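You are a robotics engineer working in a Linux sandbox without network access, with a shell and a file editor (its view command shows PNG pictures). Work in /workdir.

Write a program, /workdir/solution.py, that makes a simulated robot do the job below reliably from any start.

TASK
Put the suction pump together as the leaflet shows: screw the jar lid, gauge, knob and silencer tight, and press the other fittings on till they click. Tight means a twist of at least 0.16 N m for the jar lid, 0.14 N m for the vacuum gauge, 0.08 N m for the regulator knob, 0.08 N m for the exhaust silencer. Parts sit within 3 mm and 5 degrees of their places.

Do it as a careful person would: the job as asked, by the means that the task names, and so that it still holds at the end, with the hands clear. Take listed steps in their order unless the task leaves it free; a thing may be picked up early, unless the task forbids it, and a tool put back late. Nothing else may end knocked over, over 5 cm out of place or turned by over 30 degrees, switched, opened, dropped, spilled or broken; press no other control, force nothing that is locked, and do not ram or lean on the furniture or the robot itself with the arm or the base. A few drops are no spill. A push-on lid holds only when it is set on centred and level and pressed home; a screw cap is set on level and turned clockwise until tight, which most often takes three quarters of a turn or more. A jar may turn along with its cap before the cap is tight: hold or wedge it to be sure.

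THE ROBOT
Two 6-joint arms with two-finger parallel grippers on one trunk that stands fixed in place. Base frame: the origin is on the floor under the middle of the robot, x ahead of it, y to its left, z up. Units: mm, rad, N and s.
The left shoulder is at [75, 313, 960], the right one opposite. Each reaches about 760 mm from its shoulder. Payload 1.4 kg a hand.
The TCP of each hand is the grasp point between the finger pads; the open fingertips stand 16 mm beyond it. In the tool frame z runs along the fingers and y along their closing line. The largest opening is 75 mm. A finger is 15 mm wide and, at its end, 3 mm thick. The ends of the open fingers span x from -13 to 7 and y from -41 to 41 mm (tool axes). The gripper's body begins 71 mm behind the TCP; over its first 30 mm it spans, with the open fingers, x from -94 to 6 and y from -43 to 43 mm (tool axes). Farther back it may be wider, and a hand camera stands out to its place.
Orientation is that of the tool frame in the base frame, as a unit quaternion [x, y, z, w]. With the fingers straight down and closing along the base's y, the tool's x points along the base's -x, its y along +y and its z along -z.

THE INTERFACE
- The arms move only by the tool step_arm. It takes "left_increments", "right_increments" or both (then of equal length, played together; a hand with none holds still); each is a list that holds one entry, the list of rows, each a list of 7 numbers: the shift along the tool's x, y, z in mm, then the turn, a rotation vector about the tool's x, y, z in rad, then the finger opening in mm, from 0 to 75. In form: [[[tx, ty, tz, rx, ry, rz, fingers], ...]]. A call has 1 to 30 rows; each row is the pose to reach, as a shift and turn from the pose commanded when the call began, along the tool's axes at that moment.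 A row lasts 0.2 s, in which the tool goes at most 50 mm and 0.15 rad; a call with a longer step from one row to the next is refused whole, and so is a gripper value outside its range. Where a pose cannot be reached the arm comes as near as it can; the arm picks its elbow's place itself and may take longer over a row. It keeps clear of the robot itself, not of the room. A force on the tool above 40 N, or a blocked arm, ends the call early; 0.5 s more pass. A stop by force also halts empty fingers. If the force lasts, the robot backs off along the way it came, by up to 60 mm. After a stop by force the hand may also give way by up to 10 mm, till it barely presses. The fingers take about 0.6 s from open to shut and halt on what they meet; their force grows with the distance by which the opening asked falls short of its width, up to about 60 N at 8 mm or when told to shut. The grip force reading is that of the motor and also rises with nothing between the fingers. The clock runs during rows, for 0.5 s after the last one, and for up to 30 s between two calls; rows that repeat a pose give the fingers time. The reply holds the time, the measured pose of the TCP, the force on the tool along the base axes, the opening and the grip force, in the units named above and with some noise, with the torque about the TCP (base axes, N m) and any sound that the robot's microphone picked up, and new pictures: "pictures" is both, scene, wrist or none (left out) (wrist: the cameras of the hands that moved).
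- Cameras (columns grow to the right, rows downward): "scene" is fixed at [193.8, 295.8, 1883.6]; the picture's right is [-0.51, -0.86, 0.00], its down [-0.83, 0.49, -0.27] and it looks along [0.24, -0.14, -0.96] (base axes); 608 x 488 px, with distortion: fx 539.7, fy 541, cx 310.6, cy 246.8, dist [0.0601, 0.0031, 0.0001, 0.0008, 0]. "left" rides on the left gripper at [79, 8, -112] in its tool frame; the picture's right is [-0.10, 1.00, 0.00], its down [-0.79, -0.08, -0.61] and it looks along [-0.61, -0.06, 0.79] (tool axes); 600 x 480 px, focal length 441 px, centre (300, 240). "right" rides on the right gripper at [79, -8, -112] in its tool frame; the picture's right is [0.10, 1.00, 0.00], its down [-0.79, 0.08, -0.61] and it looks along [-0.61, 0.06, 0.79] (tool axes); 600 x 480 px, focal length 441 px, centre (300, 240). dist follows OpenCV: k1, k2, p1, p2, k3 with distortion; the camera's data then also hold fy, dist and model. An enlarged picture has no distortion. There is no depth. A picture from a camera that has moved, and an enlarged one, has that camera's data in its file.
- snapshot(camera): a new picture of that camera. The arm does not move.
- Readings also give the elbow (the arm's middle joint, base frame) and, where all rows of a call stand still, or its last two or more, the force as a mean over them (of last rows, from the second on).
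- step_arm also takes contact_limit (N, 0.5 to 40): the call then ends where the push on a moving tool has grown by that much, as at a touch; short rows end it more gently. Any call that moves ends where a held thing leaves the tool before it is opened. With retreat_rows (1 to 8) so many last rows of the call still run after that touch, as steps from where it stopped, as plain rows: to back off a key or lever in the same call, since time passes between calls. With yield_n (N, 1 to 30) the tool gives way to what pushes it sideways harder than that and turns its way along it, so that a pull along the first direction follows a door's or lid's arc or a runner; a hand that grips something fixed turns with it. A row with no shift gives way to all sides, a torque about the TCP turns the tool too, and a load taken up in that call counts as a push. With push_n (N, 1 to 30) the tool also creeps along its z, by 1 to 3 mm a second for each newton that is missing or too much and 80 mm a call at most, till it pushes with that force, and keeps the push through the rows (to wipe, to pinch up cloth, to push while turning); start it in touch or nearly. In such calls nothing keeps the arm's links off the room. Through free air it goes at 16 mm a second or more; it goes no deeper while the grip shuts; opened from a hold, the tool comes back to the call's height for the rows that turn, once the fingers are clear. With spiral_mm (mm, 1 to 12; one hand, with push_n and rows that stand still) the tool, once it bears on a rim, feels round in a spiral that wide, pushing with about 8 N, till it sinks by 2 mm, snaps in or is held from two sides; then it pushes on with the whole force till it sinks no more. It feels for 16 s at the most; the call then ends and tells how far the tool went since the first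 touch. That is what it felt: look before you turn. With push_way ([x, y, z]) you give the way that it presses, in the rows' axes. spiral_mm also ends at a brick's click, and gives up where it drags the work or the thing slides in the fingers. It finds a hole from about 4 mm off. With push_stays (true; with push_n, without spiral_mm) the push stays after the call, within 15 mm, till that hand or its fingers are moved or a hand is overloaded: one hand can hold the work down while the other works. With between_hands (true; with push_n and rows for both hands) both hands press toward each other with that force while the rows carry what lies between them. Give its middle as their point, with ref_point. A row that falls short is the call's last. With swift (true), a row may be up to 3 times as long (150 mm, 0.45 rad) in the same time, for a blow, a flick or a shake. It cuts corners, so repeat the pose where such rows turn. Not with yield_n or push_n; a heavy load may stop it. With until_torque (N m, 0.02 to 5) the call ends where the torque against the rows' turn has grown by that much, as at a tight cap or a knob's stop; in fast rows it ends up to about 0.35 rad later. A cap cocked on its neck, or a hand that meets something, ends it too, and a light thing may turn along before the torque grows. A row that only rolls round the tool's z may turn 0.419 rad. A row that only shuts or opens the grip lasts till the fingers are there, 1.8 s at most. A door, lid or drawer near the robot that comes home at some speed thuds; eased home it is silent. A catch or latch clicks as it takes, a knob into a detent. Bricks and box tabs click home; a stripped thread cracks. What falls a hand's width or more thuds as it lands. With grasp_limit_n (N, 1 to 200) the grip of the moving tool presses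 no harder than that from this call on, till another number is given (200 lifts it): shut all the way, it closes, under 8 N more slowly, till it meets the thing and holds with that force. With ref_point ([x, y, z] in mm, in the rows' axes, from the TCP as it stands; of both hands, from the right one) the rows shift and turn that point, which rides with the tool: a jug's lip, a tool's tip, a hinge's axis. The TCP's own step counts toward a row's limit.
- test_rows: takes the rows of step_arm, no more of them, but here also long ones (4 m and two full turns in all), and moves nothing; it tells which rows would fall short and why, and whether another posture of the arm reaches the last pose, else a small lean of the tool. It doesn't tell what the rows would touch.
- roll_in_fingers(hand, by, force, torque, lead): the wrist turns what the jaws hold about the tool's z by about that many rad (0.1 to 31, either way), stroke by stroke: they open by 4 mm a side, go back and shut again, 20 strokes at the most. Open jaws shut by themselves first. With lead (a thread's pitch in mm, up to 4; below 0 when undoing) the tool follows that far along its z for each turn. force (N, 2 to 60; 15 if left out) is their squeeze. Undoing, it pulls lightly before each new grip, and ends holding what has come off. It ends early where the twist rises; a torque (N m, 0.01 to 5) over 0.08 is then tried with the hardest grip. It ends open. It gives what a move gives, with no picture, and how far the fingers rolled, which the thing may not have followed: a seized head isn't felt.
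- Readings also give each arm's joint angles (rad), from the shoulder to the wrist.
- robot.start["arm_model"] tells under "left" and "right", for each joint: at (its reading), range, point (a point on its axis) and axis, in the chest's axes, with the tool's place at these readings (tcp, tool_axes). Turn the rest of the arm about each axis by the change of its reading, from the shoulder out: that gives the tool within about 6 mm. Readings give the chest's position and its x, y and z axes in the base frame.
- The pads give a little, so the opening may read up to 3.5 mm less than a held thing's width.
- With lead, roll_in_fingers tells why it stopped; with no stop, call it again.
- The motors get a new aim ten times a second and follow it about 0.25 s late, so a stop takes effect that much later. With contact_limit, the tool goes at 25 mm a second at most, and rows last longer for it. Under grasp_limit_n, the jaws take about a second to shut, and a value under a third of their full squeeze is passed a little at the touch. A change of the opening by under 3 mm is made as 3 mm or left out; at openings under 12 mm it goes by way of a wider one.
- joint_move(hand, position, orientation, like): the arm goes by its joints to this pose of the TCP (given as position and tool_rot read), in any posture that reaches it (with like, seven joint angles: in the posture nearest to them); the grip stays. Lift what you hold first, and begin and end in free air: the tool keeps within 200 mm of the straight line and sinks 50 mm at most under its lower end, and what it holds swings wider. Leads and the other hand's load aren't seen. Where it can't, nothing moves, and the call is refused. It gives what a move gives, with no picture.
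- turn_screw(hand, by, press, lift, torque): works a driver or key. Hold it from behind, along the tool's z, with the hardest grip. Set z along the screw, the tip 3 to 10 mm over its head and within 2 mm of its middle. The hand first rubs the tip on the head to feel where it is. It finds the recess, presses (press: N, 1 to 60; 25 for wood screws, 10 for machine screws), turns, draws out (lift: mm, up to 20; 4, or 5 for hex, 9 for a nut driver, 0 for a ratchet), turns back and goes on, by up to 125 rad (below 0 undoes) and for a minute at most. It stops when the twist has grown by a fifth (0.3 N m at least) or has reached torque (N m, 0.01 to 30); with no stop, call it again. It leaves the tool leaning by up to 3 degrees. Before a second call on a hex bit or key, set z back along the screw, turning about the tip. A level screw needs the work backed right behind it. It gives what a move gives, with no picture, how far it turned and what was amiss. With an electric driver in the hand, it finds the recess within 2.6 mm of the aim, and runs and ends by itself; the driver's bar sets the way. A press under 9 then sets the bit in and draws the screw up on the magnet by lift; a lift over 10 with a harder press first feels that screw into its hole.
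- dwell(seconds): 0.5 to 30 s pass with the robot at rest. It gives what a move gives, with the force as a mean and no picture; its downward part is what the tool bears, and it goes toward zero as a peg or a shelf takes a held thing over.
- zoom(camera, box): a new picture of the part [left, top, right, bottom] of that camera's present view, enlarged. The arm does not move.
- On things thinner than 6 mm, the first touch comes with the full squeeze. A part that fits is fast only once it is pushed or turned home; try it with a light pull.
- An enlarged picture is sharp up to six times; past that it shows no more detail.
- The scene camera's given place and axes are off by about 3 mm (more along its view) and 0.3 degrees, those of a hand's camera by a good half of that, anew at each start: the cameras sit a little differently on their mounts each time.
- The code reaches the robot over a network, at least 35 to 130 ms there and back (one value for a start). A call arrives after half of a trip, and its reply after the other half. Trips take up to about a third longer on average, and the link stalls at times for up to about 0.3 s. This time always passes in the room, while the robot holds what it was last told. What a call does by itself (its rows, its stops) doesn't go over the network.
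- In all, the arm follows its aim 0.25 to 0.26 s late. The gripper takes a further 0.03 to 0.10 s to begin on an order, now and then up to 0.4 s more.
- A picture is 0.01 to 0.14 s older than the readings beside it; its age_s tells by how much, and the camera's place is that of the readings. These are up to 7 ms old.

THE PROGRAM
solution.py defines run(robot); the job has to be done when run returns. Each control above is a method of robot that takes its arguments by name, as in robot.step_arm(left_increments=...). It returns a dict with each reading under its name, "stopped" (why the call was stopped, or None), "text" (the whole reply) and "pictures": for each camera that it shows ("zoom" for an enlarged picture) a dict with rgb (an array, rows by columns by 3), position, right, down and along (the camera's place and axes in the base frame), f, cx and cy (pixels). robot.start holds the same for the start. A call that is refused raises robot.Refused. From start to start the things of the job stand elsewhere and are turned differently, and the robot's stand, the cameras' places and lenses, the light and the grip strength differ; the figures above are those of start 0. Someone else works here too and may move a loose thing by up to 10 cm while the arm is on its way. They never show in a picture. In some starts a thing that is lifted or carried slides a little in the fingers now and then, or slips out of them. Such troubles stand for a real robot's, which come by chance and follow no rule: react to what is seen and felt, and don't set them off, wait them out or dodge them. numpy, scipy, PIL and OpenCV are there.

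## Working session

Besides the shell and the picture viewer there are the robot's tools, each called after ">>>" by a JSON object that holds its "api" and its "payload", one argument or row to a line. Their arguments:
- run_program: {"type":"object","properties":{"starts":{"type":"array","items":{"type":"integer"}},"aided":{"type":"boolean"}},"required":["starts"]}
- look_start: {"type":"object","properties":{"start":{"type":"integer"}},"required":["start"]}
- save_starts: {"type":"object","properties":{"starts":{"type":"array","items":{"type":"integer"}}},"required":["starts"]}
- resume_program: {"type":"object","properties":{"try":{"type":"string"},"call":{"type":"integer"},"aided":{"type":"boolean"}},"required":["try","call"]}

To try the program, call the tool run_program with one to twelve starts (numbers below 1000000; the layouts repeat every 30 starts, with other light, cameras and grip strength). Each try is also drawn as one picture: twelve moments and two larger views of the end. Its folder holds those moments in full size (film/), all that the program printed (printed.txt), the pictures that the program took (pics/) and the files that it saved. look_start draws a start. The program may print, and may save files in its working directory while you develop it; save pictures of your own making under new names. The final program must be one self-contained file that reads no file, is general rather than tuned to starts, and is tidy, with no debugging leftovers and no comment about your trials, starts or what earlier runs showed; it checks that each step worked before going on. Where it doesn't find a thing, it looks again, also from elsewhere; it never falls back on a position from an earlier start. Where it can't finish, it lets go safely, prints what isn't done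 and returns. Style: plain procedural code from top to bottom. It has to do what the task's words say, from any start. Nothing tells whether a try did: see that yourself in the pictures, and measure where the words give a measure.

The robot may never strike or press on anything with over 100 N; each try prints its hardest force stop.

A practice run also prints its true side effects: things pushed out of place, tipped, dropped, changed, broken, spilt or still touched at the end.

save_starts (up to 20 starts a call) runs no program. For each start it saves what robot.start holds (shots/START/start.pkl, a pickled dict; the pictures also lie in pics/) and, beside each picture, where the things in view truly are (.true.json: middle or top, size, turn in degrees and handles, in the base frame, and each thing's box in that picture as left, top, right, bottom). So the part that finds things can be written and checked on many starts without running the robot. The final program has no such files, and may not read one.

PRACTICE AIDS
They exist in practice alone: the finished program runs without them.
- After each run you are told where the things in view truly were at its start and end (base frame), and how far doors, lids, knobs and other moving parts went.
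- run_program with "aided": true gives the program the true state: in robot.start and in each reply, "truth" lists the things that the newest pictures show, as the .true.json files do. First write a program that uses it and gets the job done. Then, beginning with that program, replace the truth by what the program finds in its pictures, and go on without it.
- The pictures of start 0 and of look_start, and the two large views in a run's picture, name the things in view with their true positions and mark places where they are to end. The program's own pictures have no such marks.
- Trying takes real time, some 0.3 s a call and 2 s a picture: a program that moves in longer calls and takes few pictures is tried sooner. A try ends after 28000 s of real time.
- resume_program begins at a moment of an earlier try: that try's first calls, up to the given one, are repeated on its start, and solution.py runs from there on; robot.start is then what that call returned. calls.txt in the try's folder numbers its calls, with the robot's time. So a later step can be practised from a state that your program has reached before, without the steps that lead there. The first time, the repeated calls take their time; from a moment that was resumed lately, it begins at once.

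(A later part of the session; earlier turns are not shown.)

```bash
cd /workdir && cat src/c_vision.py
```

```text
# ---------------------------------------------------------------- what is known about the scene

world = {}
arms = {}

# Each arm's calibration: its joints' offsets, play and sag, the camera's place on the hand, the arm's on the trunk.
OFFSET, PLAY, SAG, MOUNT, ROOT = (slice(6 * k, 6 * k + 6) for k in range(5))
CALIBRATION_SPREAD = np.array([0.006, 0.015, 0.02, 0.06, 0.04, 0.06] + [0.002] * 6 + [1e-6, 0.003, 0.004, 0.012, 0.012, 0.003]
                              + [2.5] * 3 + [0.003] * 3 + [12, 6, 4, 0.005, 0.012, 1e-6])
JOINT_SPREAD = np.array([0.003, 0.002, 0.002, 0.003, 0.003, 0.004])


def root_error(hand):
    root = pose(None, shoulder(hand))
    return nudged(root, arms[hand]["calibration"][ROOT]) @ inverse(root)


def mount(hand):
    return nudged(CAMERA_MOUNT[hand], arms[hand]["calibration"][MOUNT])


def weight_levers(hand, q):
    """The lever of the gripper's weight about each joint, in metres."""
    T, hinges, axes = chain(hand, q)
    return -np.cross(axes, hinges[5] + 60 * T[:3, 2] - hinges)[:, 2] / 1000


def joint_error(state):
    """True less read joint angles, for an arm as it stands or as it stood for a picture."""
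    calibration = arms[state["hand"]]["calibration"]
    return calibration[OFFSET] + calibration[PLAY] * state["lag"] + calibration[SAG] * state["levers"] + state["error"]


def tool_pose(state):
    return root_error(state["hand"]) @ forward(state["hand"], state["q"] + joint_error(state))


def camera_pose(state):
    return tool_pose(state) @ mount(state["hand"])


def put(name, T, parent=None):
    """Notes a thing's pose in the base frame, or in the frame of the hand or thing that carries it."""
    world["things"][name] = {"pose": T, "parent": parent}


def parent_of(name):
    return world["things"][name]["parent"] if name in world["things"] else None


def pose_of(name, view=None):
    if name is None:
        return np.eye(4)
    if name in HANDS:
        return tool_pose(view if view is not None and view["hand"] == name else arms[name])
    return pose_of(parent_of(name), view) @ world["things"][name]["pose"]


def middle_of(name):
    return apply(pose_of(name), SHAPES[name]["middle"])


def pass_to(name, parent):
    put(name, inverse(pose_of(parent)) @ pose_of(name), parent)


def floor_height(points):
    """The height of the table, tray floor or pump under each point."""
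    height = np.full(np.shape(points)[:-1], TABLE_Z)
    for name, k in (("jar tray", 0), ("jar tray", 3), ("fittings tray", 0), ("pump", 0), ("pump", 1)):
        if name in world["things"]:
            box = SHAPES[name]["bulk"][k]
            over = (np.abs(apply(inverse(pose_of(name)), points) - box[:3])[..., :2] < box[3:5]).all(-1)
            height = np.where(over, TABLE_Z + box[2] + box[5], height)
    return height


# ---------------------------------------------------------------- pictures and outlines


def colour_features(rgb):
    logs = np.log(rgb + 12)
    return np.stack([logs[..., 0] - logs[..., 1], logs[..., 2] - logs[..., 1], logs.mean(-1)], -1)


def likeness(features, colour, slack):
    """How well balanced pixel colours suit a colour class, from 0 to 1."""
    model = COLOURS[colour].astype(np.float32)
    return 1 / (1 + (((features - model[..., :3]) ** 2 / (model[..., 3:] ** 2 + slack ** 2)).sum(-1) / 9) ** 2)


def project(view, points):
    return points[..., :2] / np.maximum(points[..., 2:], 1) * view["f"] + view["c"]


def sample(layer, uv, outside=0):
    """Values of a picture-sized layer at the nearest pixels."""
    u, v = np.rint(uv[..., 0]).astype(int), np.rint(uv[..., 1]).astype(int)
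    rows, columns = layer.shape[:2]
    inside = (u >= 3) & (v >= 3) & (u < columns - 3) & (v < rows - 3)
    return np.where(inside, layer[np.clip(v, 0, rows - 1), np.clip(u, 0, columns - 1)], outside)


def make_view(hand, picture):
    arm = arms[hand]
    view = {key: np.copy(arm[key]) for key in ("q", "lag", "levers")}
    view.update(hand=hand, error=np.zeros(6), f=picture["f"], c=np.array([picture["cx"], picture["cy"]]) - 0.5,
                fingers=hand_shape(max(arm["opening"], 0)),
                image=cv2.GaussianBlur(picture["rgb"].astype(np.float32), (0, 0), 0.7) * arm["gain"])
    hidden = np.zeros(view["image"].shape[:2], np.uint8)
    for quad in project(view, apply(inverse(mount(hand)), view["fingers"]["quads"])):
        cv2.fillPoly(hidden, [np.rint(quad).astype(np.int32)], 1)
    view["clear"] = cv2.dilate(hidden, np.ones((9, 9), np.uint8)) == 0
    return view


def copies(views):
    """The views again, for a fit that is to leave their cameras' places as they are."""
    return [{**view, "error": view["error"].copy()} for view in views]


def balance_colours(hand, views):
    """Scales a camera's colours so that the lit table reads as a neutral 100."""
    grid = np.stack(np.meshgrid(np.arange(320, 720, 8), np.arange(-500, 600, 8), [TABLE_Z]), -1).reshape(-1, 3)
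    pixels = []
    for view in views:
        uv = project(view, apply(inverse(camera_pose(view)), grid))
        u, v = np.rint(uv[sample(view["clear"], uv, False)]).astype(int).T
        pixels.append(view["image"][v, u])
    pixels = np.concatenate(pixels)
    features = colour_features(pixels)
    kept = (np.abs(features[:, :2]).max(1) < 0.28) & (features[:, 2] > np.percentile(features[:, 2], 40))
    for reach in (0.1, 0.06, 0.04):
        kept &= np.linalg.norm(features[:, :2] - np.median(features[kept, :2], 0), axis=1) < reach
    gain = (100 / np.percentile(pixels[kept], 60, axis=0)).astype(np.float32)
    arms[hand]["gain"] = arms[hand]["gain"] * gain
    for view in views:
        view["image"] *= gain


def solids_in(view, without=()):
    """The known things as (shape, pose) in a view's camera frame."""
    to_camera = inverse(camera_pose(view))
    solids = [(SHAPES[name], to_camera @ pose_of(name, view)) for name in world["things"] if name not in without]
    other = OTHER[view["hand"]]
    return solids + ([(hand_shape(arms[other]["opening"]), to_camera @ pose_of(other))] if held_by(other) else [])


def cast(solids, rays):
    """Depth, colour class and surface normal of what each ray meets first; near ties go to the first solid."""
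    depth, colour, normal = np.full(len(rays), 1e9), np.full(len(rays), BARE), np.zeros((len(rays), 3))
    directions = unit(rays)
    for number, (solid, T) in enumerate(solids):
        near = np.flatnonzero(np.linalg.norm(np.cross(directions, apply(T, solid["middle"])), axis=1) < solid["radius"])
        if not len(near):
            continue
        quads, normals = apply(T, solid["quads"]), solid["normals"] @ T[:3, :3].T
        planes = (normals * quads[:, 0]).sum(1)
        for first, last in solid["groups"]:
            corners, chosen = quads[first:last].reshape(-1, 3), near
            if corners[:, 2].min() > 5:
                flat = corners[:, :2] / corners[:, 2:]
                chosen = near[((rays[near, :2] >= flat.min(0)) & (rays[near, :2] <= flat.max(0))).all(1)]
            if not len(chosen):
                continue
            faces = first + np.flatnonzero(planes[first:last] < 0)
            sides = np.cross(quads[faces], np.roll(quads[faces], -1, 1))
            within = rays[chosen] @ sides[:, 0].T <= 1e-9
            for k in (1, 2, 3):
                within &= rays[chosen] @ sides[:, k].T <= 1e-9
            ray, face = np.nonzero(within)
            ray, face = chosen[ray], faces[face]
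            reach = planes[face] / ((normals[face] * rays[ray]).sum(1) - 1e-12) + 2.5 * (number > 0)
            order = np.argsort(-reach)
            order = order[(reach[order] > 5) & (reach[order] < depth[ray[order]])]
            ray, face = ray[order], face[order]
            depth[ray], colour[ray], normal[ray] = reach[order], solid["colour"][face], normals[face]
    return depth, colour, normal


def outline(view, solid, T, others, spacing=3.0, masked=True):
    """Points on the visible edges of a shape at pose T in the camera frame, with the colours on their two sides."""
    facing = ((inverse(T)[:3, 3] - solid["quads"][:, 0]) * solid["normals"]).sum(1) > 0
    first, second = facing[solid["faces"]].T
    a, b = apply(T, solid["a"]), apply(T, solid["b"])
    edge = np.flatnonzero(((first != second) | (first & second & solid["sharp"])) & (a[:, 2] > 20) & (b[:, 2] > 20))
    along = project(view, b[edge]) - project(view, a[edge])
    spans = np.minimum(np.linalg.norm(along, axis=1), 1500) + 1e-9
    ends = np.cumsum(spans)
    marks = np.arange(spacing / 2, spans.sum() - 1e-6, spacing)
    k = np.searchsorted(ends, marks)
    edge, share = edge[k], 1 - (ends[k] - marks) / spans[k]
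    points = a[edge] + (b[edge] - a[edge]) * share[:, None]
    line = {"edge": edge, "share": share, "points": points, "uv": project(view, points),
            "out": unit(along[k, ::-1] * (-1, 1)) * np.where(first[edge], 1, -1)[:, None],
            "face": np.where(first[edge], solid["faces"][edge, 0], solid["faces"][edge, 1])}
    kept = sample(view["clear"] | (not masked), line["uv"], False)
    line = {key: value[kept] for key, value in line.items()}
    rays = line["points"] / line["points"][:, 2:]
    rays[:, :2] += line["out"] * 1e-5
    depth, line["outer"], normal = cast([(solid, T)] + others, rays)
    line["inner"] = solid["colour"][line["face"]]
    up = camera_pose(view)[2, :3]
    slope = np.where(depth < 1e9, normal @ up, 1) - solid["normals"][line["face"]] @ T[:3, :3].T @ up
    kept = (depth > line["points"][:, 2] - 0.5) & ((line["inner"] != line["outer"]) | (np.abs(slope) > 0.5))
    return {key: value[kept] for key, value in line.items()}


def edge_candidates(view, line, reach):
    """Offsets of picture edges across each outline point, weighted by contrast and by the colours beside them."""
    steps = np.arange(-reach - 3, reach + 4)
    profile = 0
    for aside in (-1.3, 0, 1.3):
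        uv = (line["uv"] + aside * line["out"][:, ::-1] * (1, -1))[:, None] + line["out"][:, None] * steps[:, None]
        profile = profile + cv2.remap(view["image"], uv.astype(np.float32), None, cv2.INTER_LINEAR,
                                      borderMode=cv2.BORDER_REPLICATE) / 3
    slope = np.linalg.norm(profile[:, 3:-1] - profile[:, 1:-3], axis=2)
    before, here, after = slope[:, :-2], slope[:, 1:-1], slope[:, 2:]
    peak = (here >= before) & (here > after)
    offsets = steps[3:-3] + np.where(peak, (before - after) / (2 * (before + after - 2 * here) - 1e-9), 0)
    contrast = here / (profile[:, 3:-3].mean(2) + 20)
    features = colour_features(profile)
    inner, outer = (likeness(features, line[side][:, None], 0.025) for side in ("inner", "outer"))
    suits = np.maximum(inner[:, :-6], inner[:, 1:-5]) * (0.3 + 0.7 * np.maximum(outer[:, 5:-1], outer[:, 6:]))
    return offsets, peak * suits * contrast ** 3 / (contrast ** 3 + 0.11 ** 3)


# ---------------------------------------------------------------- fitting shapes to pictures

RESTING = (100, 100, 0.3, 0.004, 0.004, 1.0)
LEANING = (10, 10, 2, 0.04, 0.04, 0.3)
TUMBLED = (10, 10, 10, 0.3, 0.3, 0.5)
STANDING = (30, 30, 0.05, 0.0002, 0.0002, 0.1)
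SETTLED = (2.0, 2.0, 0.05, 0.0002, 0.0002, 0.015)
FIXED = (0.01, 0.01, 0.01, 0.0001, 0.0001, 0.0001)
WIDEST = (40, 24, 15, 9, 5, 3, 1.6, 1)
WIDE, MEDIUM, NARROW = WIDEST[1:], WIDEST[3:], WIDEST[5:]
SCATTERED = (16, 1.6, 1)


def leverage(points, pulls, axes, origin):
    """How the edge offsets change with a shift along given axes and a turn about them at an origin."""
    return np.c_[pulls @ axes, np.cross(points - origin, pulls) @ axes]


def sensitivities(view, name, line, calibrate):
    """For each unknown that moves this outline in this view, how it does so."""
    hand, camera, inside = view["hand"], camera_pose(view), line["points"]
    pulls = np.c_[line["out"], -(line["out"] * inside[:, :2]).sum(1) / inside[:, 2]] * view["f"] / inside[:, 2:]
    points, pulls = apply(camera, inside), pulls @ camera[:3, :3].T
    effects = {}
    while name in world["things"]:
        effects[name] = leverage(points, pulls, pose_of(parent_of(name), view)[:3, :3],
                                 apply(pose_of(name, view), SHAPES[name]["middle"]))
        name = parent_of(name)
    _, hinges, axes = chain(hand, view["q"] + joint_error(view))
    joints = -(np.cross(points[:, None] - apply(root_error(hand), hinges), pulls[:, None]) * axes).sum(2) * (name != hand)
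    effects[id(view["error"])] = joints
    if calibrate:
        effects[hand] = np.c_[joints, joints * view["lag"], joints * view["levers"],
                              -leverage(points, pulls, tool_pose(view)[:3, :3], camera[:3, 3]),
                              -leverage(points, pulls, np.eye(3), shoulder(hand)) * (name != hand)]
    return effects


def edge_pulls(block, step, blur):
    """How strongly each picture edge draws the points of an outline, once the unknowns have changed by a step."""
    moved = block["effect"] @ step[block["slot"]]
    return block["weights"] * np.exp(-0.5 * ((block["offsets"] - moved[:, None]) / blur) ** 2)


def improved(blocks, stiffness, present, step, blurs):
    """The step of the unknowns that the edges draw toward, from a first guess."""
    for blur in blurs:
        normal, right = np.diag(stiffness), -stiffness * present
        for block in blocks:
            slot, effect, pulls = block["slot"], block["effect"], edge_pulls(block, step, blur)
            total = pulls.sum(1) + 1e-9
            trust = total / (total + 0.2) / (1 + 0.5 * blur ** 2)
            normal[np.ix_(slot, slot)] += effect.T @ (effect * trust[:, None])
            right[slot] += effect.T @ (trust * (pulls * block["offsets"]).sum(1) / total)
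        step = np.linalg.solve(normal, right)
    return step


def best_step(blocks, stiffness, present):
    """Improves the most promising of many random steps, so that a shadow's edge isn't taken for a thing's."""
    steps = 2 * world["random"].normal(size=(3000, len(present))) / np.sqrt(stiffness) - present
    promise = 0
    for block in blocks:
        response = np.log(0.03 + cv2.GaussianBlur(block["weights"], (17, 1), 2.5))
        width = response.shape[1]
        moved = np.rint(block["effect"] @ steps[:, block["slot"]].T).astype(int) + width // 2
        promise += np.take_along_axis(response, np.clip(moved, 0, width - 1), 1).sum(0)
    steps = [improved(blocks, stiffness, present, step, (3, 3, 2, 2, 1.6, 1.6, 1, 1)) for step in steps[np.argsort(-promise)[:120]]]
    steps += [improved(blocks, stiffness, present, 0 * present, np.repeat(WIDEST[k:], 4)) for k in (2, 3, 4, 5)]
    merits = [sum(np.log(0.2 + edge_pulls(block, step, 1).max(1)).sum() for block in blocks) for step in steps]
    return steps[np.argmax(merits - 0.4 * (present + steps) ** 2 @ stiffness)]


def fit(views, spreads, blurs=MEDIUM, calibrate=False, steady=False):
    """Moves the named things, each within its spread, and the cameras until outlines and pictures agree.

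    Returns for each thing the share of its outline that the pictures bear out, and the number of points in view.
    """
    if not views:
        return {name: (0, 0) for name in spreads}
    priors = {**spreads, **{id(view["error"]): JOINT_SPREAD / (8 if steady else 1) for view in views}}
    values = {**{name: np.zeros(6) for name in spreads}, **{id(view["error"]): view["error"] for view in views}}
    if calibrate:
        priors.update({hand: CALIBRATION_SPREAD for hand in HANDS})
        values.update({hand: arms[hand]["calibration"] for hand in HANDS})
    ends = np.cumsum([len(spread) for spread in priors.values()])
    slots = {key: np.arange(end - len(priors[key]), end) for key, end in zip(priors, ends)}
    stiffness = 1 / np.concatenate(list(priors.values())) ** 2
    begun = {name: world["things"][name]["pose"] @ pose(None, SHAPES[name]["middle"]) for name in spreads}
    origin = np.concatenate([values[key] for key in priors]) * steady
    for blur in blurs:
        blocks = []
        for view in views:
            to_camera = inverse(camera_pose(view))
            lines = {name: outline(view, SHAPES[name], to_camera @ pose_of(name, view), solids_in(view, [name]),
                                   3 if name in PARTS else 5 + blur / 2) for name in spreads}
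            if calibrate:
                line = outline(view, view["fingers"], inverse(mount(view["hand"])), [], 8, masked=False)
                tips = (apply(mount(view["hand"]), line["points"])[:, 2] > -30) & (line["outer"] != BLACK)
                lines[view["hand"]] = {key: value[tips] for key, value in line.items()}
            for name, line in lines.items():
                if len(line["uv"]) > 3:
                    effects = {key: effect for key, effect in sensitivities(view, name, line, calibrate).items() if key in slots}
                    offsets, weights = edge_candidates(view, line, int(2.2 * (min(blur, 4) if name in HANDS else blur) + 2))
                    blocks.append({"name": name, "slot": np.concatenate([slots[key] for key in effects]),
                                   "effect": np.hstack(list(effects.values())), "offsets": offsets, "weights": weights})
        present = np.concatenate([values[key] for key in priors]) - origin
        if blocks and blur == SCATTERED[0]:
            step = best_step(blocks, stiffness, present)
        else:
            step = improved(blocks, stiffness, present, 0 * present, [blur] * 5)
        for key, slot in slots.items():
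            values[key] += step[slot]
        for name, T in begun.items():
            moved = nudged(T, values[name])
            if name in PARTS and not KINDS[name]["period"]:
                moved[:3, :3] = T[:3, :3] if name == "ball" else swing(T[:3, 2], moved[:3, 2]) @ T[:3, :3]
            world["things"][name]["pose"] = moved @ pose(None, -SHAPES[name]["middle"])
    support = {name: np.concatenate([[]] + [edge_pulls(block, step, blur).max(1) for block in blocks if block["name"] == name])
               for name in spreads}
    return {name: (borne.sum() / (len(borne) + 3), len(borne)) for name, borne in support.items()}


# ---------------------------------------------------------------- searching for things


def unclaimed(view, without):
    """The pixels that neither the fingers nor known things cover."""
    mask = view["clear"].astype(np.uint8)
    for solid, T in solids_in(view, without):
        for first, last in solid["groups"]:
            corners = apply(T, solid["quads"][first:last, 0])
            if corners[:, 2].min() > 20:
                cv2.fillConvexPoly(mask, cv2.convexHull(np.rint(project(view, corners)).astype(np.int32)), 0)
    return mask


def evidence(view, name):
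    """For each colour of a thing, a picture that is positive where it shows, negative where not and 0 where hidden."""
    features = colour_features(cv2.GaussianBlur(view["image"], (0, 0), 1.2))
    open_to_view = unclaimed(view, TRAYS + (name,))
    ground = {colour: likeness(features, colour, 0.004) for colour in (BARE, TEAL)}
    layers = {}
    for colour in set(SHAPES[name]["colour"]):
        own = likeness(features, colour, 0.004)
        rival = sum(value for other, value in ground.items() if other != colour)
        layers[colour] = (own / (own + rival + 0.2) - 0.42) * open_to_view
    return layers


def work_area(points, border):
    """Whether points lie among the trays and the pump, or within a border beside or behind them."""
    corners = np.concatenate([apply(pose_of(name), SHAPES[name]["corners"]) for name in LANDMARKS])[:, :2]
    ways = circle(1, 48)[:, :2]
    limits = (corners @ ways.T).max(0) + border * np.clip(1.2 + ways[:, 0], 0, 1)
    inside = (points[..., :2] @ ways.T < limits).all(-1)
    if "leaflet" in world["things"]:
        local = apply(inverse(pose_of("leaflet")), points)
        inside &= (np.abs(local[..., 0]) > 215) | (local[..., 1] < -100)
    return inside


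def resting_pose(name, R, place):
    """A thing's pose when it lies turned by R with its middle over a place."""
    solid = SHAPES[name]
    height = floor_height(np.r_[place[:2], 0]) - (solid["corners"] @ R[2]).min() if name in PARTS else TABLE_Z
    return pose(R, np.r_[place[:2] - (R @ solid["middle"])[:2], height])


def telling_colour(name, R):
    """The first of a thing's telling colours that shows from above when it is turned by R."""
    solid = SHAPES[name]
    return max(KINDS[name]["colours"], key=lambda colour: (solid["normals"][solid["colour"] == colour] @ R[2]).max() > 0.3)


def coverage(view, layers, name, T, shifts):
    """For each shift of a thing from pose T, how much more its colours show within its outline than around it."""
    solid, to_camera = SHAPES[name], inverse(camera_pose(view))
    middle = apply(to_camera @ T, solid["middle"])
    span = np.linspace(-1.1, 1.1, 19) * solid["radius"] / middle[2]
    rays = np.stack(np.meshgrid(span, span, [0]), -1).reshape(-1, 3) + middle / middle[2]
    depth, colour, _ = cast([(solid, to_camera @ T)], rays)
    around = colour == BARE
    uv = project(view, rays * np.where(around, middle[2], depth)[:, None] + (shifts @ to_camera[:3, :3].T)[:, None])
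    within = sum(sample(layer, uv[:, colour == c]).sum(1) for c, layer in layers.items())
    return within - 0.5 * (~around).sum() * sample(layers[telling_colour(name, T[:3, :3])], uv[:, around][:, ::3]).mean(1)


def best_views(views, point, count):
    """The nearest views in which a point is not behind the fingers."""
    seen = [(view, apply(inverse(camera_pose(view)), point)) for view in views]
    seen = [(view, inside) for view, inside in seen if inside[2] > 50 and sample(view["clear"], project(view, inside), False)]
    return [view for view, inside in sorted(seen, key=lambda item: length(item[1]))[:count]]


def guesses(name, views):
    """Likely poses of a thing, best first, from where its colours lie in the views."""
    solid, kind = SHAPES[name], KINDS[name]
    layers = {id(view): evidence(view, name) for view in views}
    cells = np.stack(np.meshgrid(np.arange(130, 900, 5.0), np.arange(-620, 760, 5.0), [0]), -1)[:, :, 0]
    floor, allowed = (floor_height(cells), work_area(cells, 130)) if name in PARTS else (TABLE_Z, 1)
    span = np.linspace(-1, 1, 13) * (6 + 0.4 * solid["radius"])
    shifts = np.stack(np.meshgrid(span, span, [0]), -1).reshape(-1, 3)
    found = []
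    for R in kind["rests"]:
        colour = telling_colour(name, R)
        core = R @ solid["quads"][solid["colour"] == colour].mean((0, 1))
        cells[..., 2] = floor + core[2] - (solid["corners"] @ R[2]).min()
        votes = [sample(layers[id(view)][colour], project(view, apply(inverse(camera_pose(view)), cells))) for view in views]
        votes = (np.sum(votes, 0) - 0.4) / (np.count_nonzero(votes, 0) + 1)
        spot, around = (cv2.GaussianBlur(np.maximum(votes + 0.25, 0) ** 2, (0, 0), solid["radius"] / k) for k in (14, 5))
        votes = (spot - 0.7 * around) * allowed
        period = 2 * np.pi if R[2, 2] < 0.999 else kind["period"]
        yaws = np.linspace(0, period, int(period * min(solid["radius"], 70) / 12) + 1, endpoint=False)
        for _ in range(5 if colour == WHITE else 3):
            if votes.max() < 0.002:
                break
            peak = cells.reshape(-1, 3)[votes.argmax()].copy()
            votes[(np.linalg.norm((cells - peak)[..., :2], axis=2) < solid["radius"] + 10) | (votes < votes.max() / 8)] = 0
            near = best_views(views, peak, 4 if name in PARTS else 12)
            trials = [resting_pose(name, rot_z(yaw) @ R, peak - rot_z(yaw) @ (core - R @ solid["middle"])) for yaw in yaws]
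            scores = np.array([sum((coverage(view, layers[id(view)], name, T, shifts) for view in near), np.zeros(len(shifts)))
                               for T in trials]) / (len(near) + 1)
            best = scores.max(1)
            tops = np.flatnonzero((best >= np.roll(best, 1)) & (best >= np.roll(best, -1)) & (best > 0))
            found += [(best[k], shifted(trials[k], shifts[scores[k].argmax()])) for k in tops[np.argsort(-best[tops])[:2]]]
    return [T for score, T in sorted(found, key=lambda item: -item[0]) if score > 0.25 * max(score for score, _ in found)]


def best_of(name, poses, views, spread, blurs):
    """Fits a thing from each of several poses and keeps the best result. Returns how well that fits."""
    parent, results = parent_of(name), []
    for T in poses:
        put(name, inverse(pose_of(parent)) @ T, parent)
        share = fit(copies(views), {name: spread}, blurs, steady=True)[name][0]
        results.append((share, world["things"][name]["pose"]))
    share, T = max(results, key=lambda result: result[0])
    put(name, T, parent)
    return share


def locate(name, views):
    """Fits a loose part from about the right pose; it leans only if that fits better. Returns how well it fits."""
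    views = copies(best_views(views, middle_of(name), 4))
    share, count = fit(views, {name: RESTING}, steady=True)[name]
    resting = pose_of(name)
    leaning = fit(views, {name: LEANING}, NARROW, steady=True)[name][0] if len(views) > 1 and share > 0.15 else 0
    if leaning < share + (0 if name in ("pipe", "handle") else 0.12):
        put(name, resting)
    return max(share, leaning) * count / (count + 10)


def find(name, views, fallen=False):
    """Searches the views for a loose part and notes where it is; a fallen one may lie anyhow. Returns whether it was found."""
    world["things"].pop(name, None)
    results = []
    for T in guesses(name, views)[:12]:
        put(name, T)
        trials = [(locate(name, views), pose_of(name))]
        near = best_views(views, middle_of(name), 4)
        if fallen and len(near) > 2 and trials[0][0] > 0.08:
            trials.append((best_of(name, [T, pose_of(name)], near, TUMBLED, WIDE) - 0.08, pose_of(name)))
        del world["things"][name]
        results += [(share, T) for share, T in trials if clearance(np.c_[[apply(T, SHAPES[name]["middle"])], 0], TRAYS) > 5]
        if len(results) > 2 + 4 * fallen and max(share for share, _ in results) > KINDS[name]["proof"] + 0.15:
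            break
    share, T = max(results, key=lambda item: item[0], default=(0, None))
    if share > KINDS[name]["proof"]:
        put(name, T)
    return name in world["things"]
```

```bash
cd /workdir && cat src/d_motion.py src/e_survey.py
```

```text
# ---------------------------------------------------------------- reach and clearance

TRUNK = np.array([block(165, 435, 790, 890), drum(145, 0, 880), drum(60, 880, 1900), drum(65, 880, 990, 60, 300),
                  drum(65, 880, 990, 60, -300)])


class Setback(Exception):
    """A step didn't go as planned."""


def attempt(what, step, *arguments):
    """Runs a step, and tells of a setback in it. Returns whether there was none."""
    try:
        step(*arguments)
    except (Setback, world["robot"].Refused) as setback:
        print(f"{what}: {setback}")
        return False
    return True


def true_joints(hand):
    return arms[hand]["q"] + joint_error(arms[hand])


def joints_at(hand, T):
    """The true joint angles for a tool pose or a stack of them."""
    return joints_for(hand, inverse(root_error(hand)) @ T)


def joint_room(hand, q):
    """How far true joint angles stay from the limits and from a stretched elbow; negative if out of reach."""
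    read = q - arms[hand]["calibration"][OFFSET]
    room = np.minimum(read - JOINT_LOW, JOINT_HIGH - read).min(-1)
    return np.nan_to_num(np.minimum(room, (read[..., 2] - 0.53) / 2) - 0.03, nan=-1)


def finger_balls():
    """Balls (x, y, z, radius) that fill the finger on the +y side when the hand is shut."""
    sections, balls = np.array(FINGER), []
    for z in (14.5, 11, 7, 2, -4, -11, -19, -28, -38, -49, -58):
        front, back, inner, outer = (np.interp(z, sections[:, 0], sections[:, k]) for k in (1, 2, 3, 4))
        r = max((outer - inner) / 2 + 0.3, 1.5)
        count = int((front - back - 2 * r) / (4 + r)) + 2
        balls += [(x, inner + r, z, r) for x in np.linspace(back + r - 2, front - r, count)]
    return np.array(balls)


FINGER_BALLS = finger_balls()
BODY_BALLS = np.array([(x, y, -79, 14) for x in np.linspace(-88, -5, 5) for y in np.linspace(-32, 32, 4)]
                      + [(-44, 0, z, 34) for z in (-112, -140, -166)] + [(x, 0, -118, 16) for x in (0, 22, 44, 62)]
                      + [(86, y, -121, 21) for y in (-7, 7)], float)


def hand_balls(opening):
    finger = FINGER_BALLS + (0, opening / 2, 0, 0)
    return np.vstack([finger, finger * (1, -1, 1, 1), BODY_BALLS])


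def part_balls(name, T):
    """Points on the skin of a part at pose T, as balls of no size."""
    solid = SHAPES[name]
    skin = np.vstack([solid["a"] + (solid["b"] - solid["a"]) * share for share in np.linspace(0, 1, 10)])
    skin = skin[np.unique(np.rint(skin / max(5, solid["radius"] / 6)), axis=0, return_index=True)[1]]
    return np.c_[apply(T, skin), np.zeros(len(skin))]


def carried(T, balls):
    points = apply(T, balls[:, :3])
    return np.concatenate([points, np.broadcast_to(balls[:, 3:], points.shape[:-1] + (1,))], -1)


def arm_balls(hand, q, at_tool):
    """Balls that fill an arm and the given balls at its tool, for true joint angles or a stack of them."""
    T, hinges, axes = chain(hand, q)
    centres = [hinges[..., k, :] + (hinges[..., k + 1, :] - hinges[..., k, :]) * share
               for k, shares in ((1, (0.5, 0.75, 1)), (2, (0.2, 0.4, 0.6, 0.8, 1))) for share in shares]
    centres += [hinges[..., 4, :] + axes[..., 4, :] * side for side in (-45, 45)]
    links = apply(root_error(hand), np.stack(centres, -2))
    links = np.concatenate([links, np.full(links.shape[:-1] + (1,), 45.0)], -1)
    return np.concatenate([links, carried(root_error(hand) @ T, at_tool)], -2)


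def bulk_distance(bulk, points):
    beyond = np.abs(points[..., None, :] - bulk[:, :3]) - bulk[:, 3:6]
    x, y, z = beyond[..., 0] + bulk[:, 6], beyond[..., 1] + bulk[:, 6], beyond[..., 2]
    flat = np.hypot(np.maximum(x, 0), np.maximum(y, 0)) + np.minimum(np.maximum(x, y), 0) - bulk[:, 6]
    return (np.hypot(np.maximum(flat, 0), np.maximum(z, 0)) + np.minimum(np.maximum(flat, z), 0)).min(-1)


def gap_to(balls, name, T, most=60.0):
    """The least distance of each set of balls from a thing at pose T, or most if that is less."""
    solid = SHAPES[name]
    local = apply(inverse(T), balls[..., :3])
    near = (np.abs(local - solid["middle"]) < solid["corners"].max(0) - solid["middle"] + most + balls[..., 3:]).all(-1)
    gaps = np.full(near.shape, float(most))
    gaps[near] = bulk_distance(solid["bulk"], local[near]) - balls[near][:, 3]
    return np.minimum(gaps.min(-1), most)


def clearance(balls, without=(), most=60.0):
    """The least distance of each set of balls from the table, the wall on its left and the things on it."""
    gaps = np.minimum((np.minimum(balls[..., 2] - TABLE_Z, world["wall"] - balls[..., 1]) - balls[..., 3]).min(-1), most)
    for name in world["things"]:
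        if name not in without and parent_of(name) not in HANDS:
            gaps = np.minimum(gaps, gap_to(balls, name, pose_of(name), most))
    return gaps


def trunk_gap(balls):
    """How far an arm's balls keep from the robot's trunk, from the forearm on."""
    return (bulk_distance(TRUNK, balls[..., 4::2, :3]) - balls[..., 4::2, 3]).min(-1)


def gap_between(balls, others):
    squares = (balls[..., :3] ** 2).sum(-1)[..., None] + (others[:, :3] ** 2).sum(-1) - 2 * balls[..., :3] @ others[:, :3].T
    return (np.sqrt(np.maximum(squares, 0)) - balls[..., 3:] - others[:, 3]).min((-1, -2))


def held_by(hand):
    return next((name for name in world["things"] if parent_of(name) == hand), None)


def lose(name):
    """Forgets a part that is no longer where it was, but for the place to look first."""
    world["lost"][name] = middle_of(name)
    del world["things"][name]


def laden_balls(hand):
    """The hand as it is, with what it holds."""
    name, balls = held_by(hand), hand_balls(arms[hand]["opening"])
    return np.vstack([balls, part_balls(name, world["things"][name]["pose"])]) if name else balls


def arm_clearance(hand, q):
    """Each posture's distance from things, from the trunk and from the other arm."""
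    balls = arm_balls(hand, q, laden_balls(hand))
    other = arm_balls(OTHER[hand], true_joints(OTHER[hand]), laden_balls(OTHER[hand])[::2])
    unseen = (balls[..., 2] - balls[..., 3]).min(-1) - world["unseen top"]
    return np.minimum.reduce([clearance(balls), gap_between(balls, other), trunk_gap(balls) + 15, unseen])


# ---------------------------------------------------------------- moving the arms

STIFFNESS = np.array([80.0, 80, 80, 10, 10, 10])
# How far a joint trails its command through friction, and how much that and its droop grow with the weight's lever.
FRICTION = np.array([0.0065, 0.009, 0.0085, 0.012, 0.0115, 0.012])
BINDING = np.array([0, 0.068, 0.024, 0.028, 0.12, 0])
DROOP = np.array([0, 0.022, 0.008, 0.014, 0.095, 0])
BACK_AND_ON = np.array([[-1], [1]])
DRAG = np.array([0.3, 0.3, 0.3, 0.75, 0.75, 0.75])
SWEEP = np.array([20, 20, 16, 9, 7, 5])
PARKED = np.array([-0.9, -0.15, 1.8, 1.4, np.pi / 2, 0.0])


def take_in(reply):
    for hand, arm in arms.items():
        q = np.delete(reply[hand + "_joint angles"], 2)
        levers = jacobian(hand, q)[:3]
        q += levers.T @ np.linalg.solve(levers @ levers.T + 4e4 * np.eye(3), reply[hand + "_position"] - forward(hand, q)[:3, 3])
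        arm["lag"] = np.clip(arm["lag"] + (q - arm.get("q", q)) / 0.004, -1, 1)
        arm.update(q=q, levers=weight_levers(hand, q), opening=reply[hand + "_opening"],
                   force=np.array(reply.get(hand + "_mean force", reply[hand + "_wrist_force"])))
    world["heard"] += " ".join(line for line in reply["text"].splitlines() if line.startswith("heard"))
    return reply


def rest_here(hand):
    """Makes the arm's present pose its commanded one."""
    arm = arms[hand]
    q = np.clip(arm["q"], JOINT_LOW + 0.01, JOINT_HIGH - 0.01)
    T = forward(hand, q)
    arm.update(command=q, push=np.zeros(3))
    try:
        take_in(world["robot"].joint_move(hand=hand, position=T[:3, 3].tolist(), like=np.insert(q, 2, 0).tolist(),
                                          orientation=Rotation.from_matrix(T[:3, :3]).as_quat().tolist()))
    except world["robot"].Refused as refusal:
        print(f"The {hand} arm keeps its last command: {refusal}")


def strides(hand, path):
    """The size of each step between joint vectors: the tool's shift in mm, or what its or a joint's turn is worth."""
    T = forward(hand, path)
    turns = rot_vector(T[1:, :3, :3] @ np.swapaxes(T[:-1, :3, :3], 1, 2))
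    return np.maximum.reduce([np.linalg.norm(np.diff(T[:, :3, 3], axis=0), axis=1), 310 * np.linalg.norm(turns, axis=1),
                              200 * np.abs(np.diff(path, axis=0)).max(1)])


def drive(hand, commands, opening=None, **options):
    """Sends the motors through joint commands, one row each unless a step is too long; half-way the opening may change.

    Returns whether a torque limit among the options ended the move.
    """
    arm = arms[hand]
    path = np.vstack([arm["command"], np.clip(commands, JOINT_LOW + (0, 0, 0.3, 0, 0, 0) + 0.005, JOINT_HIGH - 0.005)])
    counts = (strides(hand, path) / (115 if options.get("swift") else 45)).astype(int) + 1
    path = np.vstack([np.linspace(a, b, n + 1)[1:] for a, b, n in zip(path, path[1:], counts)])
    grips = np.full(len(path), float(arm["grip"]))
    if opening is not None:
        arm["grip"] = grips[len(path) // 2:] = opening
    for piece in np.array_split(np.arange(len(path)), (len(path) + 29) // 30):
        steps = inverse(forward(hand, arm["command"])) @ forward(hand, path[piece])
        rows = np.c_[steps[:, :3, 3], rot_vector(steps[:, :3, :3]), grips[piece]]
        reply = take_in(world["robot"].step_arm(**{hand + "_increments": [rows.tolist()]}, **options))
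        arm["command"], stopped = path[piece[-1]], reply["stopped"]
        if stopped:
            for each in HANDS:
                rest_here(each)
            if "left the tool" in stopped and held_by(hand):
                lose(held_by(hand))
            if "torque" not in stopped:
                raise Setback(f"the {hand} arm was {stopped}")
            return True
        if "out of reach" in reply["text"]:
            rest_here(hand)
    return False


def friction(hand, q):
    """How far each joint's command has to lead in order to turn it back, and on."""
    levers = weight_levers(hand, q)
    levers[1] -= 0.6 * levers[2]
    return arms[hand]["friction"] + BACK_AND_ON * BINDING * np.abs(levers) - DROOP * levers


def holding(hand, q, lead=0):
    """The command under which an arm at q keeps up its push and is about to turn each joint back (-1) or on (1)."""
    back, on = friction(hand, q)
    load = jacobian(hand, q + joint_error(arms[hand]), PAD)[:3].T @ arms[hand]["push"] / 1000 / STIFFNESS
    return q + load + (on + back) / 2 + (on - back) / 2 * lead


def commands_along(hand, path, pace, rest):
    """Commands that follow true joint angles at pace mm a row, leading each joint by its friction and drag."""
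    arm = arms[hand]
    if joint_room(hand, path).min() < -0.15:
        raise Setback(f"the way is out of the {hand} arm's reach")
    path = np.vstack([arm["q"], path - joint_error(arm)])
    path = np.vstack([path[0]] + [np.linspace(a, b, 7)[1:] for a, b in zip(path, path[1:])])
    clock = np.r_[0, np.cumsum(strides(hand, path) / pace + 1e-9)]
    speed = np.r_[0.5, np.ones(int(clock[-1])), 0.6, 0.2]
    times = np.r_[0, np.cumsum(speed)] / speed.sum() * clock[-1]
    path = np.stack([np.interp(times, clock, column) for column in path.T], 1)
    rates = np.gradient(np.vstack([path, path[-1]]), axis=0)
    lead, commands = np.zeros(6), []
    for k in range(1, len(path)):
        lead = np.clip(lead + (path[k] - path[k - 1]) / 0.002, -1, 1)
        commands.append(holding(hand, path[k], lead) + DRAG * rates[k])
    arm["lead"] = lead
    return commands + [holding(hand, path[-1], lead)] * rest


def glide(hand, poses, pace=12.0, rest=1):
    """Moves the tool along straight lines through the poses."""
    path, here = [], tool_pose(arms[hand])
    for T in poses:
        step = difference(T, here)
        count = int(max(length(step[:3]) / 8, length(step[3:]) / 0.05)) + 1
        path += [nudged(here, step * (k + 1) / count) for k in range(count)]
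        here = T
    drive(hand, commands_along(hand, joints_at(hand, np.array(path)), pace, rest))


def is_free(hand, a, b, ends):
    """Whether the way from one posture to another keeps 28 mm clear, or near a route's ends as clear as these are."""
    path = np.linspace(a, b, int(np.abs(b - a) @ SWEEP) + 3)
    for part in (path[1::5], path):
        places = forward(hand, part)[:, :3, 3]
        needed = np.minimum(28, np.min([gap - 2 + 0.2 * np.linalg.norm(places - end, axis=1) for end, gap in ends], 0))
        if (arm_clearance(hand, part) < needed).any():
            return False
    return not held_by(hand) or places[:, 0].min() > min(260, *(end[0] - 10 for end, _ in ends))


def route(hand, goal):
    """Joint waypoints to a goal, from two trees of free ways that grow about the straight one until they meet."""
    start, random = true_joints(hand), world["random"]
    ends = [(forward(hand, q)[:3, 3], arm_clearance(hand, q)) for q in (start, goal)]
    if is_free(hand, start, goal, ends):
        return [goal]
    trees = [[[start]], [[goal]]]
    for attempt in range(1600):
        aside = random.normal(size=6) * (0.4, 0.4, 0.5, 0.6, 0.5, 0.4) - (0, 0.4, 0, 0, 0, 0)
        aim = np.clip(start + (goal - start) * random.uniform() + (0.1 + attempt / 700) * aside, JOINT_LOW + 0.12, JOINT_HIGH - 0.12)
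        ways = [min(tree, key=lambda way: np.abs(way[-1] - aim) @ SWEEP) for tree in trees]
        grown, other = ways[attempt % 2], ways[1 - attempt % 2]
        via = grown[-1] + (aim - grown[-1]) * random.uniform(0.2, 1)
        if joint_room(hand, via) > 0 and is_free(hand, grown[-1], via, ends):
            trees[attempt % 2].append(grown + [via])
            if is_free(hand, via, other[-1], ends):
                return shortened(hand, ways[0] + [via] + ways[1][::-1], ends)
    raise Setback(f"no free way for the {hand} arm")


def shortened(hand, way, ends):
    """The waypoints after the first that can't be left out."""
    if len(way) == 1:
        return []
    farthest = next(k for k in range(len(way) - 1, 0, -1) if k == 1 or is_free(hand, way[0], way[k], ends))
    return [way[farthest]] + shortened(hand, way[farthest:], ends)


def travel(hand, goal, opening=None, rest=2):
    """Brings an arm to true joint angles round what is in the way, and learns its friction from where it stops."""
    arm = arms[hand]
    arm["opening"] = max(arm["opening"], opening or 0)
    path = np.array(route(hand, goal))
    arm["error"] = np.zeros(6)
    drive(hand, commands_along(hand, path, 38, rest), opening)
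    if np.abs(true_joints(hand) - goal).max() > 0.1:
        raise Setback(f"the {hand} arm didn't get where it was sent")
    surprise = np.clip(arm["command"] - arm["q"] - friction(hand, arm["q"]), -0.012, 0.012)
    arm["friction"] += 0.05 * rest * (arm["lead"] == BACK_AND_ON) * surprise


def set_grip(hand, opening, force=200):
    arms[hand]["grip"] = opening
    drive(hand, [arms[hand]["command"]], grasp_limit_n=force)


def snap(hand):
    return make_view(hand, world["robot"].snapshot(camera=hand)["pictures"][hand])


def begin(robot):
    world.update(robot=robot, things={}, fitted=[], lost={}, doubted={}, change=None, heard="", wall=630, random=np.random.default_rng(0))
    world["unseen top"] = TABLE_Z + 160
    for hand in HANDS:
        arms[hand] = {"hand": hand, "calibration": np.zeros(len(CALIBRATION_SPREAD)), "gain": np.ones(3, np.float32),
                      "error": np.zeros(6), "lag": np.zeros(6), "friction": BACK_AND_ON * FRICTION, "grip": 75}
    take_in(robot.start)
    for hand in HANDS:
        rest_here(hand)

# ---------------------------------------------------------------- looking round

# Places of the left hand (x, y, z; yaw, lean and side tilt in degrees) from which its camera scans the table.
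SCAN = ((350, 340, 1040, -70, -10, 20), (350, 470, 1040, -50, -10, 20), (350, 530, 1040, -50, -20, 20),
        (500, 450, 1010, -50, -10, 20), (570, 280, 1000, -80, -10, 20), (350, 110, 1030, -100, -20, 20),
        (260, 120, 1000, -30, 0, 0), (330, 200, 1060, -15, 20, 0), (240, 150, 1000, -10, 0, 0), (370, 120, 1010, 30, 0, -10),
        (470, 130, 980, 20, 10, -10), (500, 430, 1010, 70, 10, -10), (340, 370, 1040, 110, -10, -10), (450, 450, 1010, 0, 15, 0))
SEARCH_ORDER = ("ball", "gasket", "lid", "knob", "wand", "silencer", "elbow", "pipe", "jar", "holster", "cage", "gauge", "filter",
                "handle")


def scan(hand):
    """Pictures of the table from high up; the right arm mirrors the left one."""
    views = []
    for *place, yaw, lean, side in SCAN:
        R = rot_z(np.radians(yaw)) @ rot_y(-np.radians(lean)) @ rot_x(np.radians(side)) @ DOWN
        travel(hand, joints_for("left", pose(R, place)), 75)
        views.append(snap(hand))
    travel(hand, PARKED, rest=0)
    balance_colours(hand, views)
    return views


def calibrate_roughly(hand, views):
    """Sets the wrist's offsets so that the trays' colour falls on the same places in all of a hand's views."""
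    cells = np.stack(np.meshgrid(np.arange(150, 750, 9), np.arange(-560, 720, 9), [TABLE_Z + 8]), -1).reshape(-1, 3)
    layers = [np.where(likeness(colour_features(view["image"]), TEAL, 0.02) > 0.5, 1, -1) * view["clear"] for view in views]

    def discord(offsets):
        arms[hand]["calibration"][3:6] = offsets
        votes = np.array([sample(layer, project(view, apply(inverse(camera_pose(view)), cells)))
                          for view, layer in zip(views, layers)])
        ayes, noes = (votes > 0).sum(0), (votes < 0).sum(0)
        return (ayes * noes).sum() / (ayes * (ayes + noes - 1) + 1e-3).sum() + offsets @ offsets

    discord(minimize(discord, np.zeros(3), method="Nelder-Mead",
                     options={"initial_simplex": 0.06 * np.eye(4, 3) - 0.015, "xatol": 0.002, "fatol": 1}).x)


def find_leaflet(views):
    """Notes where the leaflet stands facing the robot, going by the fine detail of its print."""
    face = np.stack(np.meshgrid(np.linspace(-203, 203, 22), [0], np.linspace(8, 300, 9)), -1)[0]
    face = apply(pose(rot_x(-0.61), (0, -94, TABLE_Z)), face)
    xs, ys = np.arange(300, 1300, 10), np.arange(-600, 800, 10)
    cells, votes = np.stack(np.meshgrid(xs, ys, face[0, :, 2], indexing="ij"), -1), []
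    for view in views:
        shade = np.log(view["image"].mean(2) + 12)
        printed = (np.abs(shade - cv2.GaussianBlur(shade, (0, 0), 2)) > 0.025) & (shade > 3.9)
        layer = np.minimum(2 * cv2.GaussianBlur(printed.astype(np.float32), (0, 0), 6), 1) - 0.5
        votes.append(sample(layer * unclaimed(view, ()), project(view, apply(inverse(camera_pose(view)), cells))))
    votes = (np.sum(votes, 0) - 0.2) / (np.count_nonzero(votes, 0) + 1)
    trials = []
    for yaw in np.radians(np.arange(-120, -59, 3)):
        steps = np.rint(face @ rot_z(yaw).T / 10).astype(int)
        scores = sum(np.roll(votes[..., k], -step[:2], (0, 1)) for column in steps for k, step in enumerate(column))
        i, j = np.unravel_index(scores.argmax(), scores.shape)
        trials.append((scores.max(), pose(rot_z(yaw), (xs[i], ys[j], TABLE_Z))))
    score, T = max(trials, key=lambda trial: trial[0])
    if score > 0:
        put("leaflet", T)
        fit(copies(views), {"leaflet": STANDING}, WIDE, steady=True)


def find_pump(views):
    """Finds the pump and calibrates the arms on it. Returns whether the pictures bear that out."""
    rough = {hand: arms[hand]["calibration"].copy() for hand in HANDS}
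    for T in guesses("pump", views)[:3]:
        put("pump", T)
        if fit(copies(views), {"pump": STANDING}, WIDEST, calibrate=True)["pump"][0] > KINDS["pump"]["proof"]:
            return True
        for hand in HANDS:
            arms[hand]["calibration"] = rough[hand].copy()
    return False


def find_landmarks(views):
    """Finds the pump and the trays, and calibrates the arms on them. Returns whether the pictures bear that out."""
    world["things"].clear()
    trays = guesses("jar tray", views) if find_pump(views) else []
    trays = trays[:1] + [T for T in trays if length(T[:3, 3] - trays[0][:3, 3]) > 250][:1]
    if len(trays) < 2:
        return False
    for name, T in zip(TRAYS, trays):
        best_of(name, [T], views, STANDING, WIDEST[:5])
        best_of(name, [pose_of(name) @ pose(rot_z(yaw)) for yaw in (0, np.pi / 2)], views, STANDING, WIDEST[:5])
    support = fit(views, dict.fromkeys(LANDMARKS, STANDING), WIDE[1:], calibrate=True)
    tell_trays_apart(views)
    return all(support[name][0] > KINDS[name]["proof"] for name in LANDMARKS)


def tell_trays_apart(views):
    """Settles which tray is which, and which way round each lies, by where their sockets show."""
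    places = [world["things"].pop(name)["pose"] for name in TRAYS]
    best = {}
    for k, T in enumerate(places):
        for name in TRAYS:
            trials = []
            for turned in (T, T @ pose(rot_z(np.pi))):
                put(name, turned)
                share, count = fit(copies(best_views(views, T[:3, 3], 8)), {name: FIXED}, (1,), steady=True)[name]
                trials.append(((share - 0.25) * count, turned))
            best[name, k] = max(trials, key=lambda trial: trial[0])
            del world["things"][name]
    order = max(((0, 1), (1, 0)), key=lambda order: sum(best[key][0] for key in zip(TRAYS, order)))
    for name, k in zip(TRAYS, order):
        put(name, best[name, k][1])


def viewpoint(hand, point, distances, cost):
    """The cheapest free posture in which a hand's camera sees a point past the fingers, or None."""
    yaw, lean, side, distance = world["random"].uniform((-2, -0.5, -0.6, distances[0]), (2, 0.9, 0.6, distances[1]), (1500, 4)).T
    offset = point - shoulder(hand)
    R = rot_z(np.arctan2(offset[1], offset[0]) + yaw) @ rot_y(-lean) @ rot_x(side) @ DOWN
    sight = R @ (-0.4, 0, 0.917)
    q = joints_at(hand, pose(R, point - sight * distance[:, None] - R @ mount(hand)[:3, 3]))
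    usable = np.flatnonzero((joint_room(hand, q) > 0.04) & (sight[:, 2] < -0.4))
    for k in usable[np.argsort(cost(q[usable], sight[usable]))][:80]:
        line = np.c_[point - sight[k] * np.arange(50, distance[k], 10)[:, None]]
        if arm_clearance(hand, q[k]) > 32 and clearance(np.c_[line, np.zeros(len(line))]) > 8:
            return q[k]
    return None


def look_from_elsewhere(hand, point, views, opening, distances=(200, 380)):
    """Adds a picture of a point, taken in a posture unlike those of the views so far."""
    earlier = np.array([view["q"] for view in views if view["hand"] == hand] + [PARKED])

    def cost(q, sight):
        return 0.3 * np.linalg.norm(q - arms[hand]["q"], axis=1) - np.linalg.norm((q[:, None] - earlier) * (1, 1, 1, 2, 1.5, 0.5), axis=2).min(1)

    goal = viewpoint(hand, point, distances, cost)
    if goal is not None:
        travel(hand, goal, opening)
        views.append(snap(hand))


def survey():
    """Calibrates the arms and finds the pump, the trays, the leaflet and the parts."""
    for hand in HANDS:
        travel(hand, PARKED, rest=0)
    views = []
    for hand in HANDS:
        own = scan(hand)
        calibrate_roughly(hand, own)
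        views += own
    if not find_landmarks(views):
        raise Setback("the pump and the trays were not found")
    world["wall"] = pose_of("jar tray")[1, 3] + 290
    find_leaflet(views)
    found = [name for name in SEARCH_ORDER if find(name, views)]
    world["unseen top"] = TABLE_Z - 60
    for hand in HANDS:
        for opening in (50, 25, 0, 75):
            look_from_elsewhere(hand, middle_of("pump") + 45 * UP, views, opening)
        travel(hand, PARKED, rest=0)
    fit(views, {**dict.fromkeys(LANDMARKS, STANDING), **dict.fromkeys(found, RESTING)}, (6, 3, 1.6, 1, 1), calibrate=True)
    for name in SEARCH_ORDER:
        if name not in found:
            find(name, views)
    return views
```

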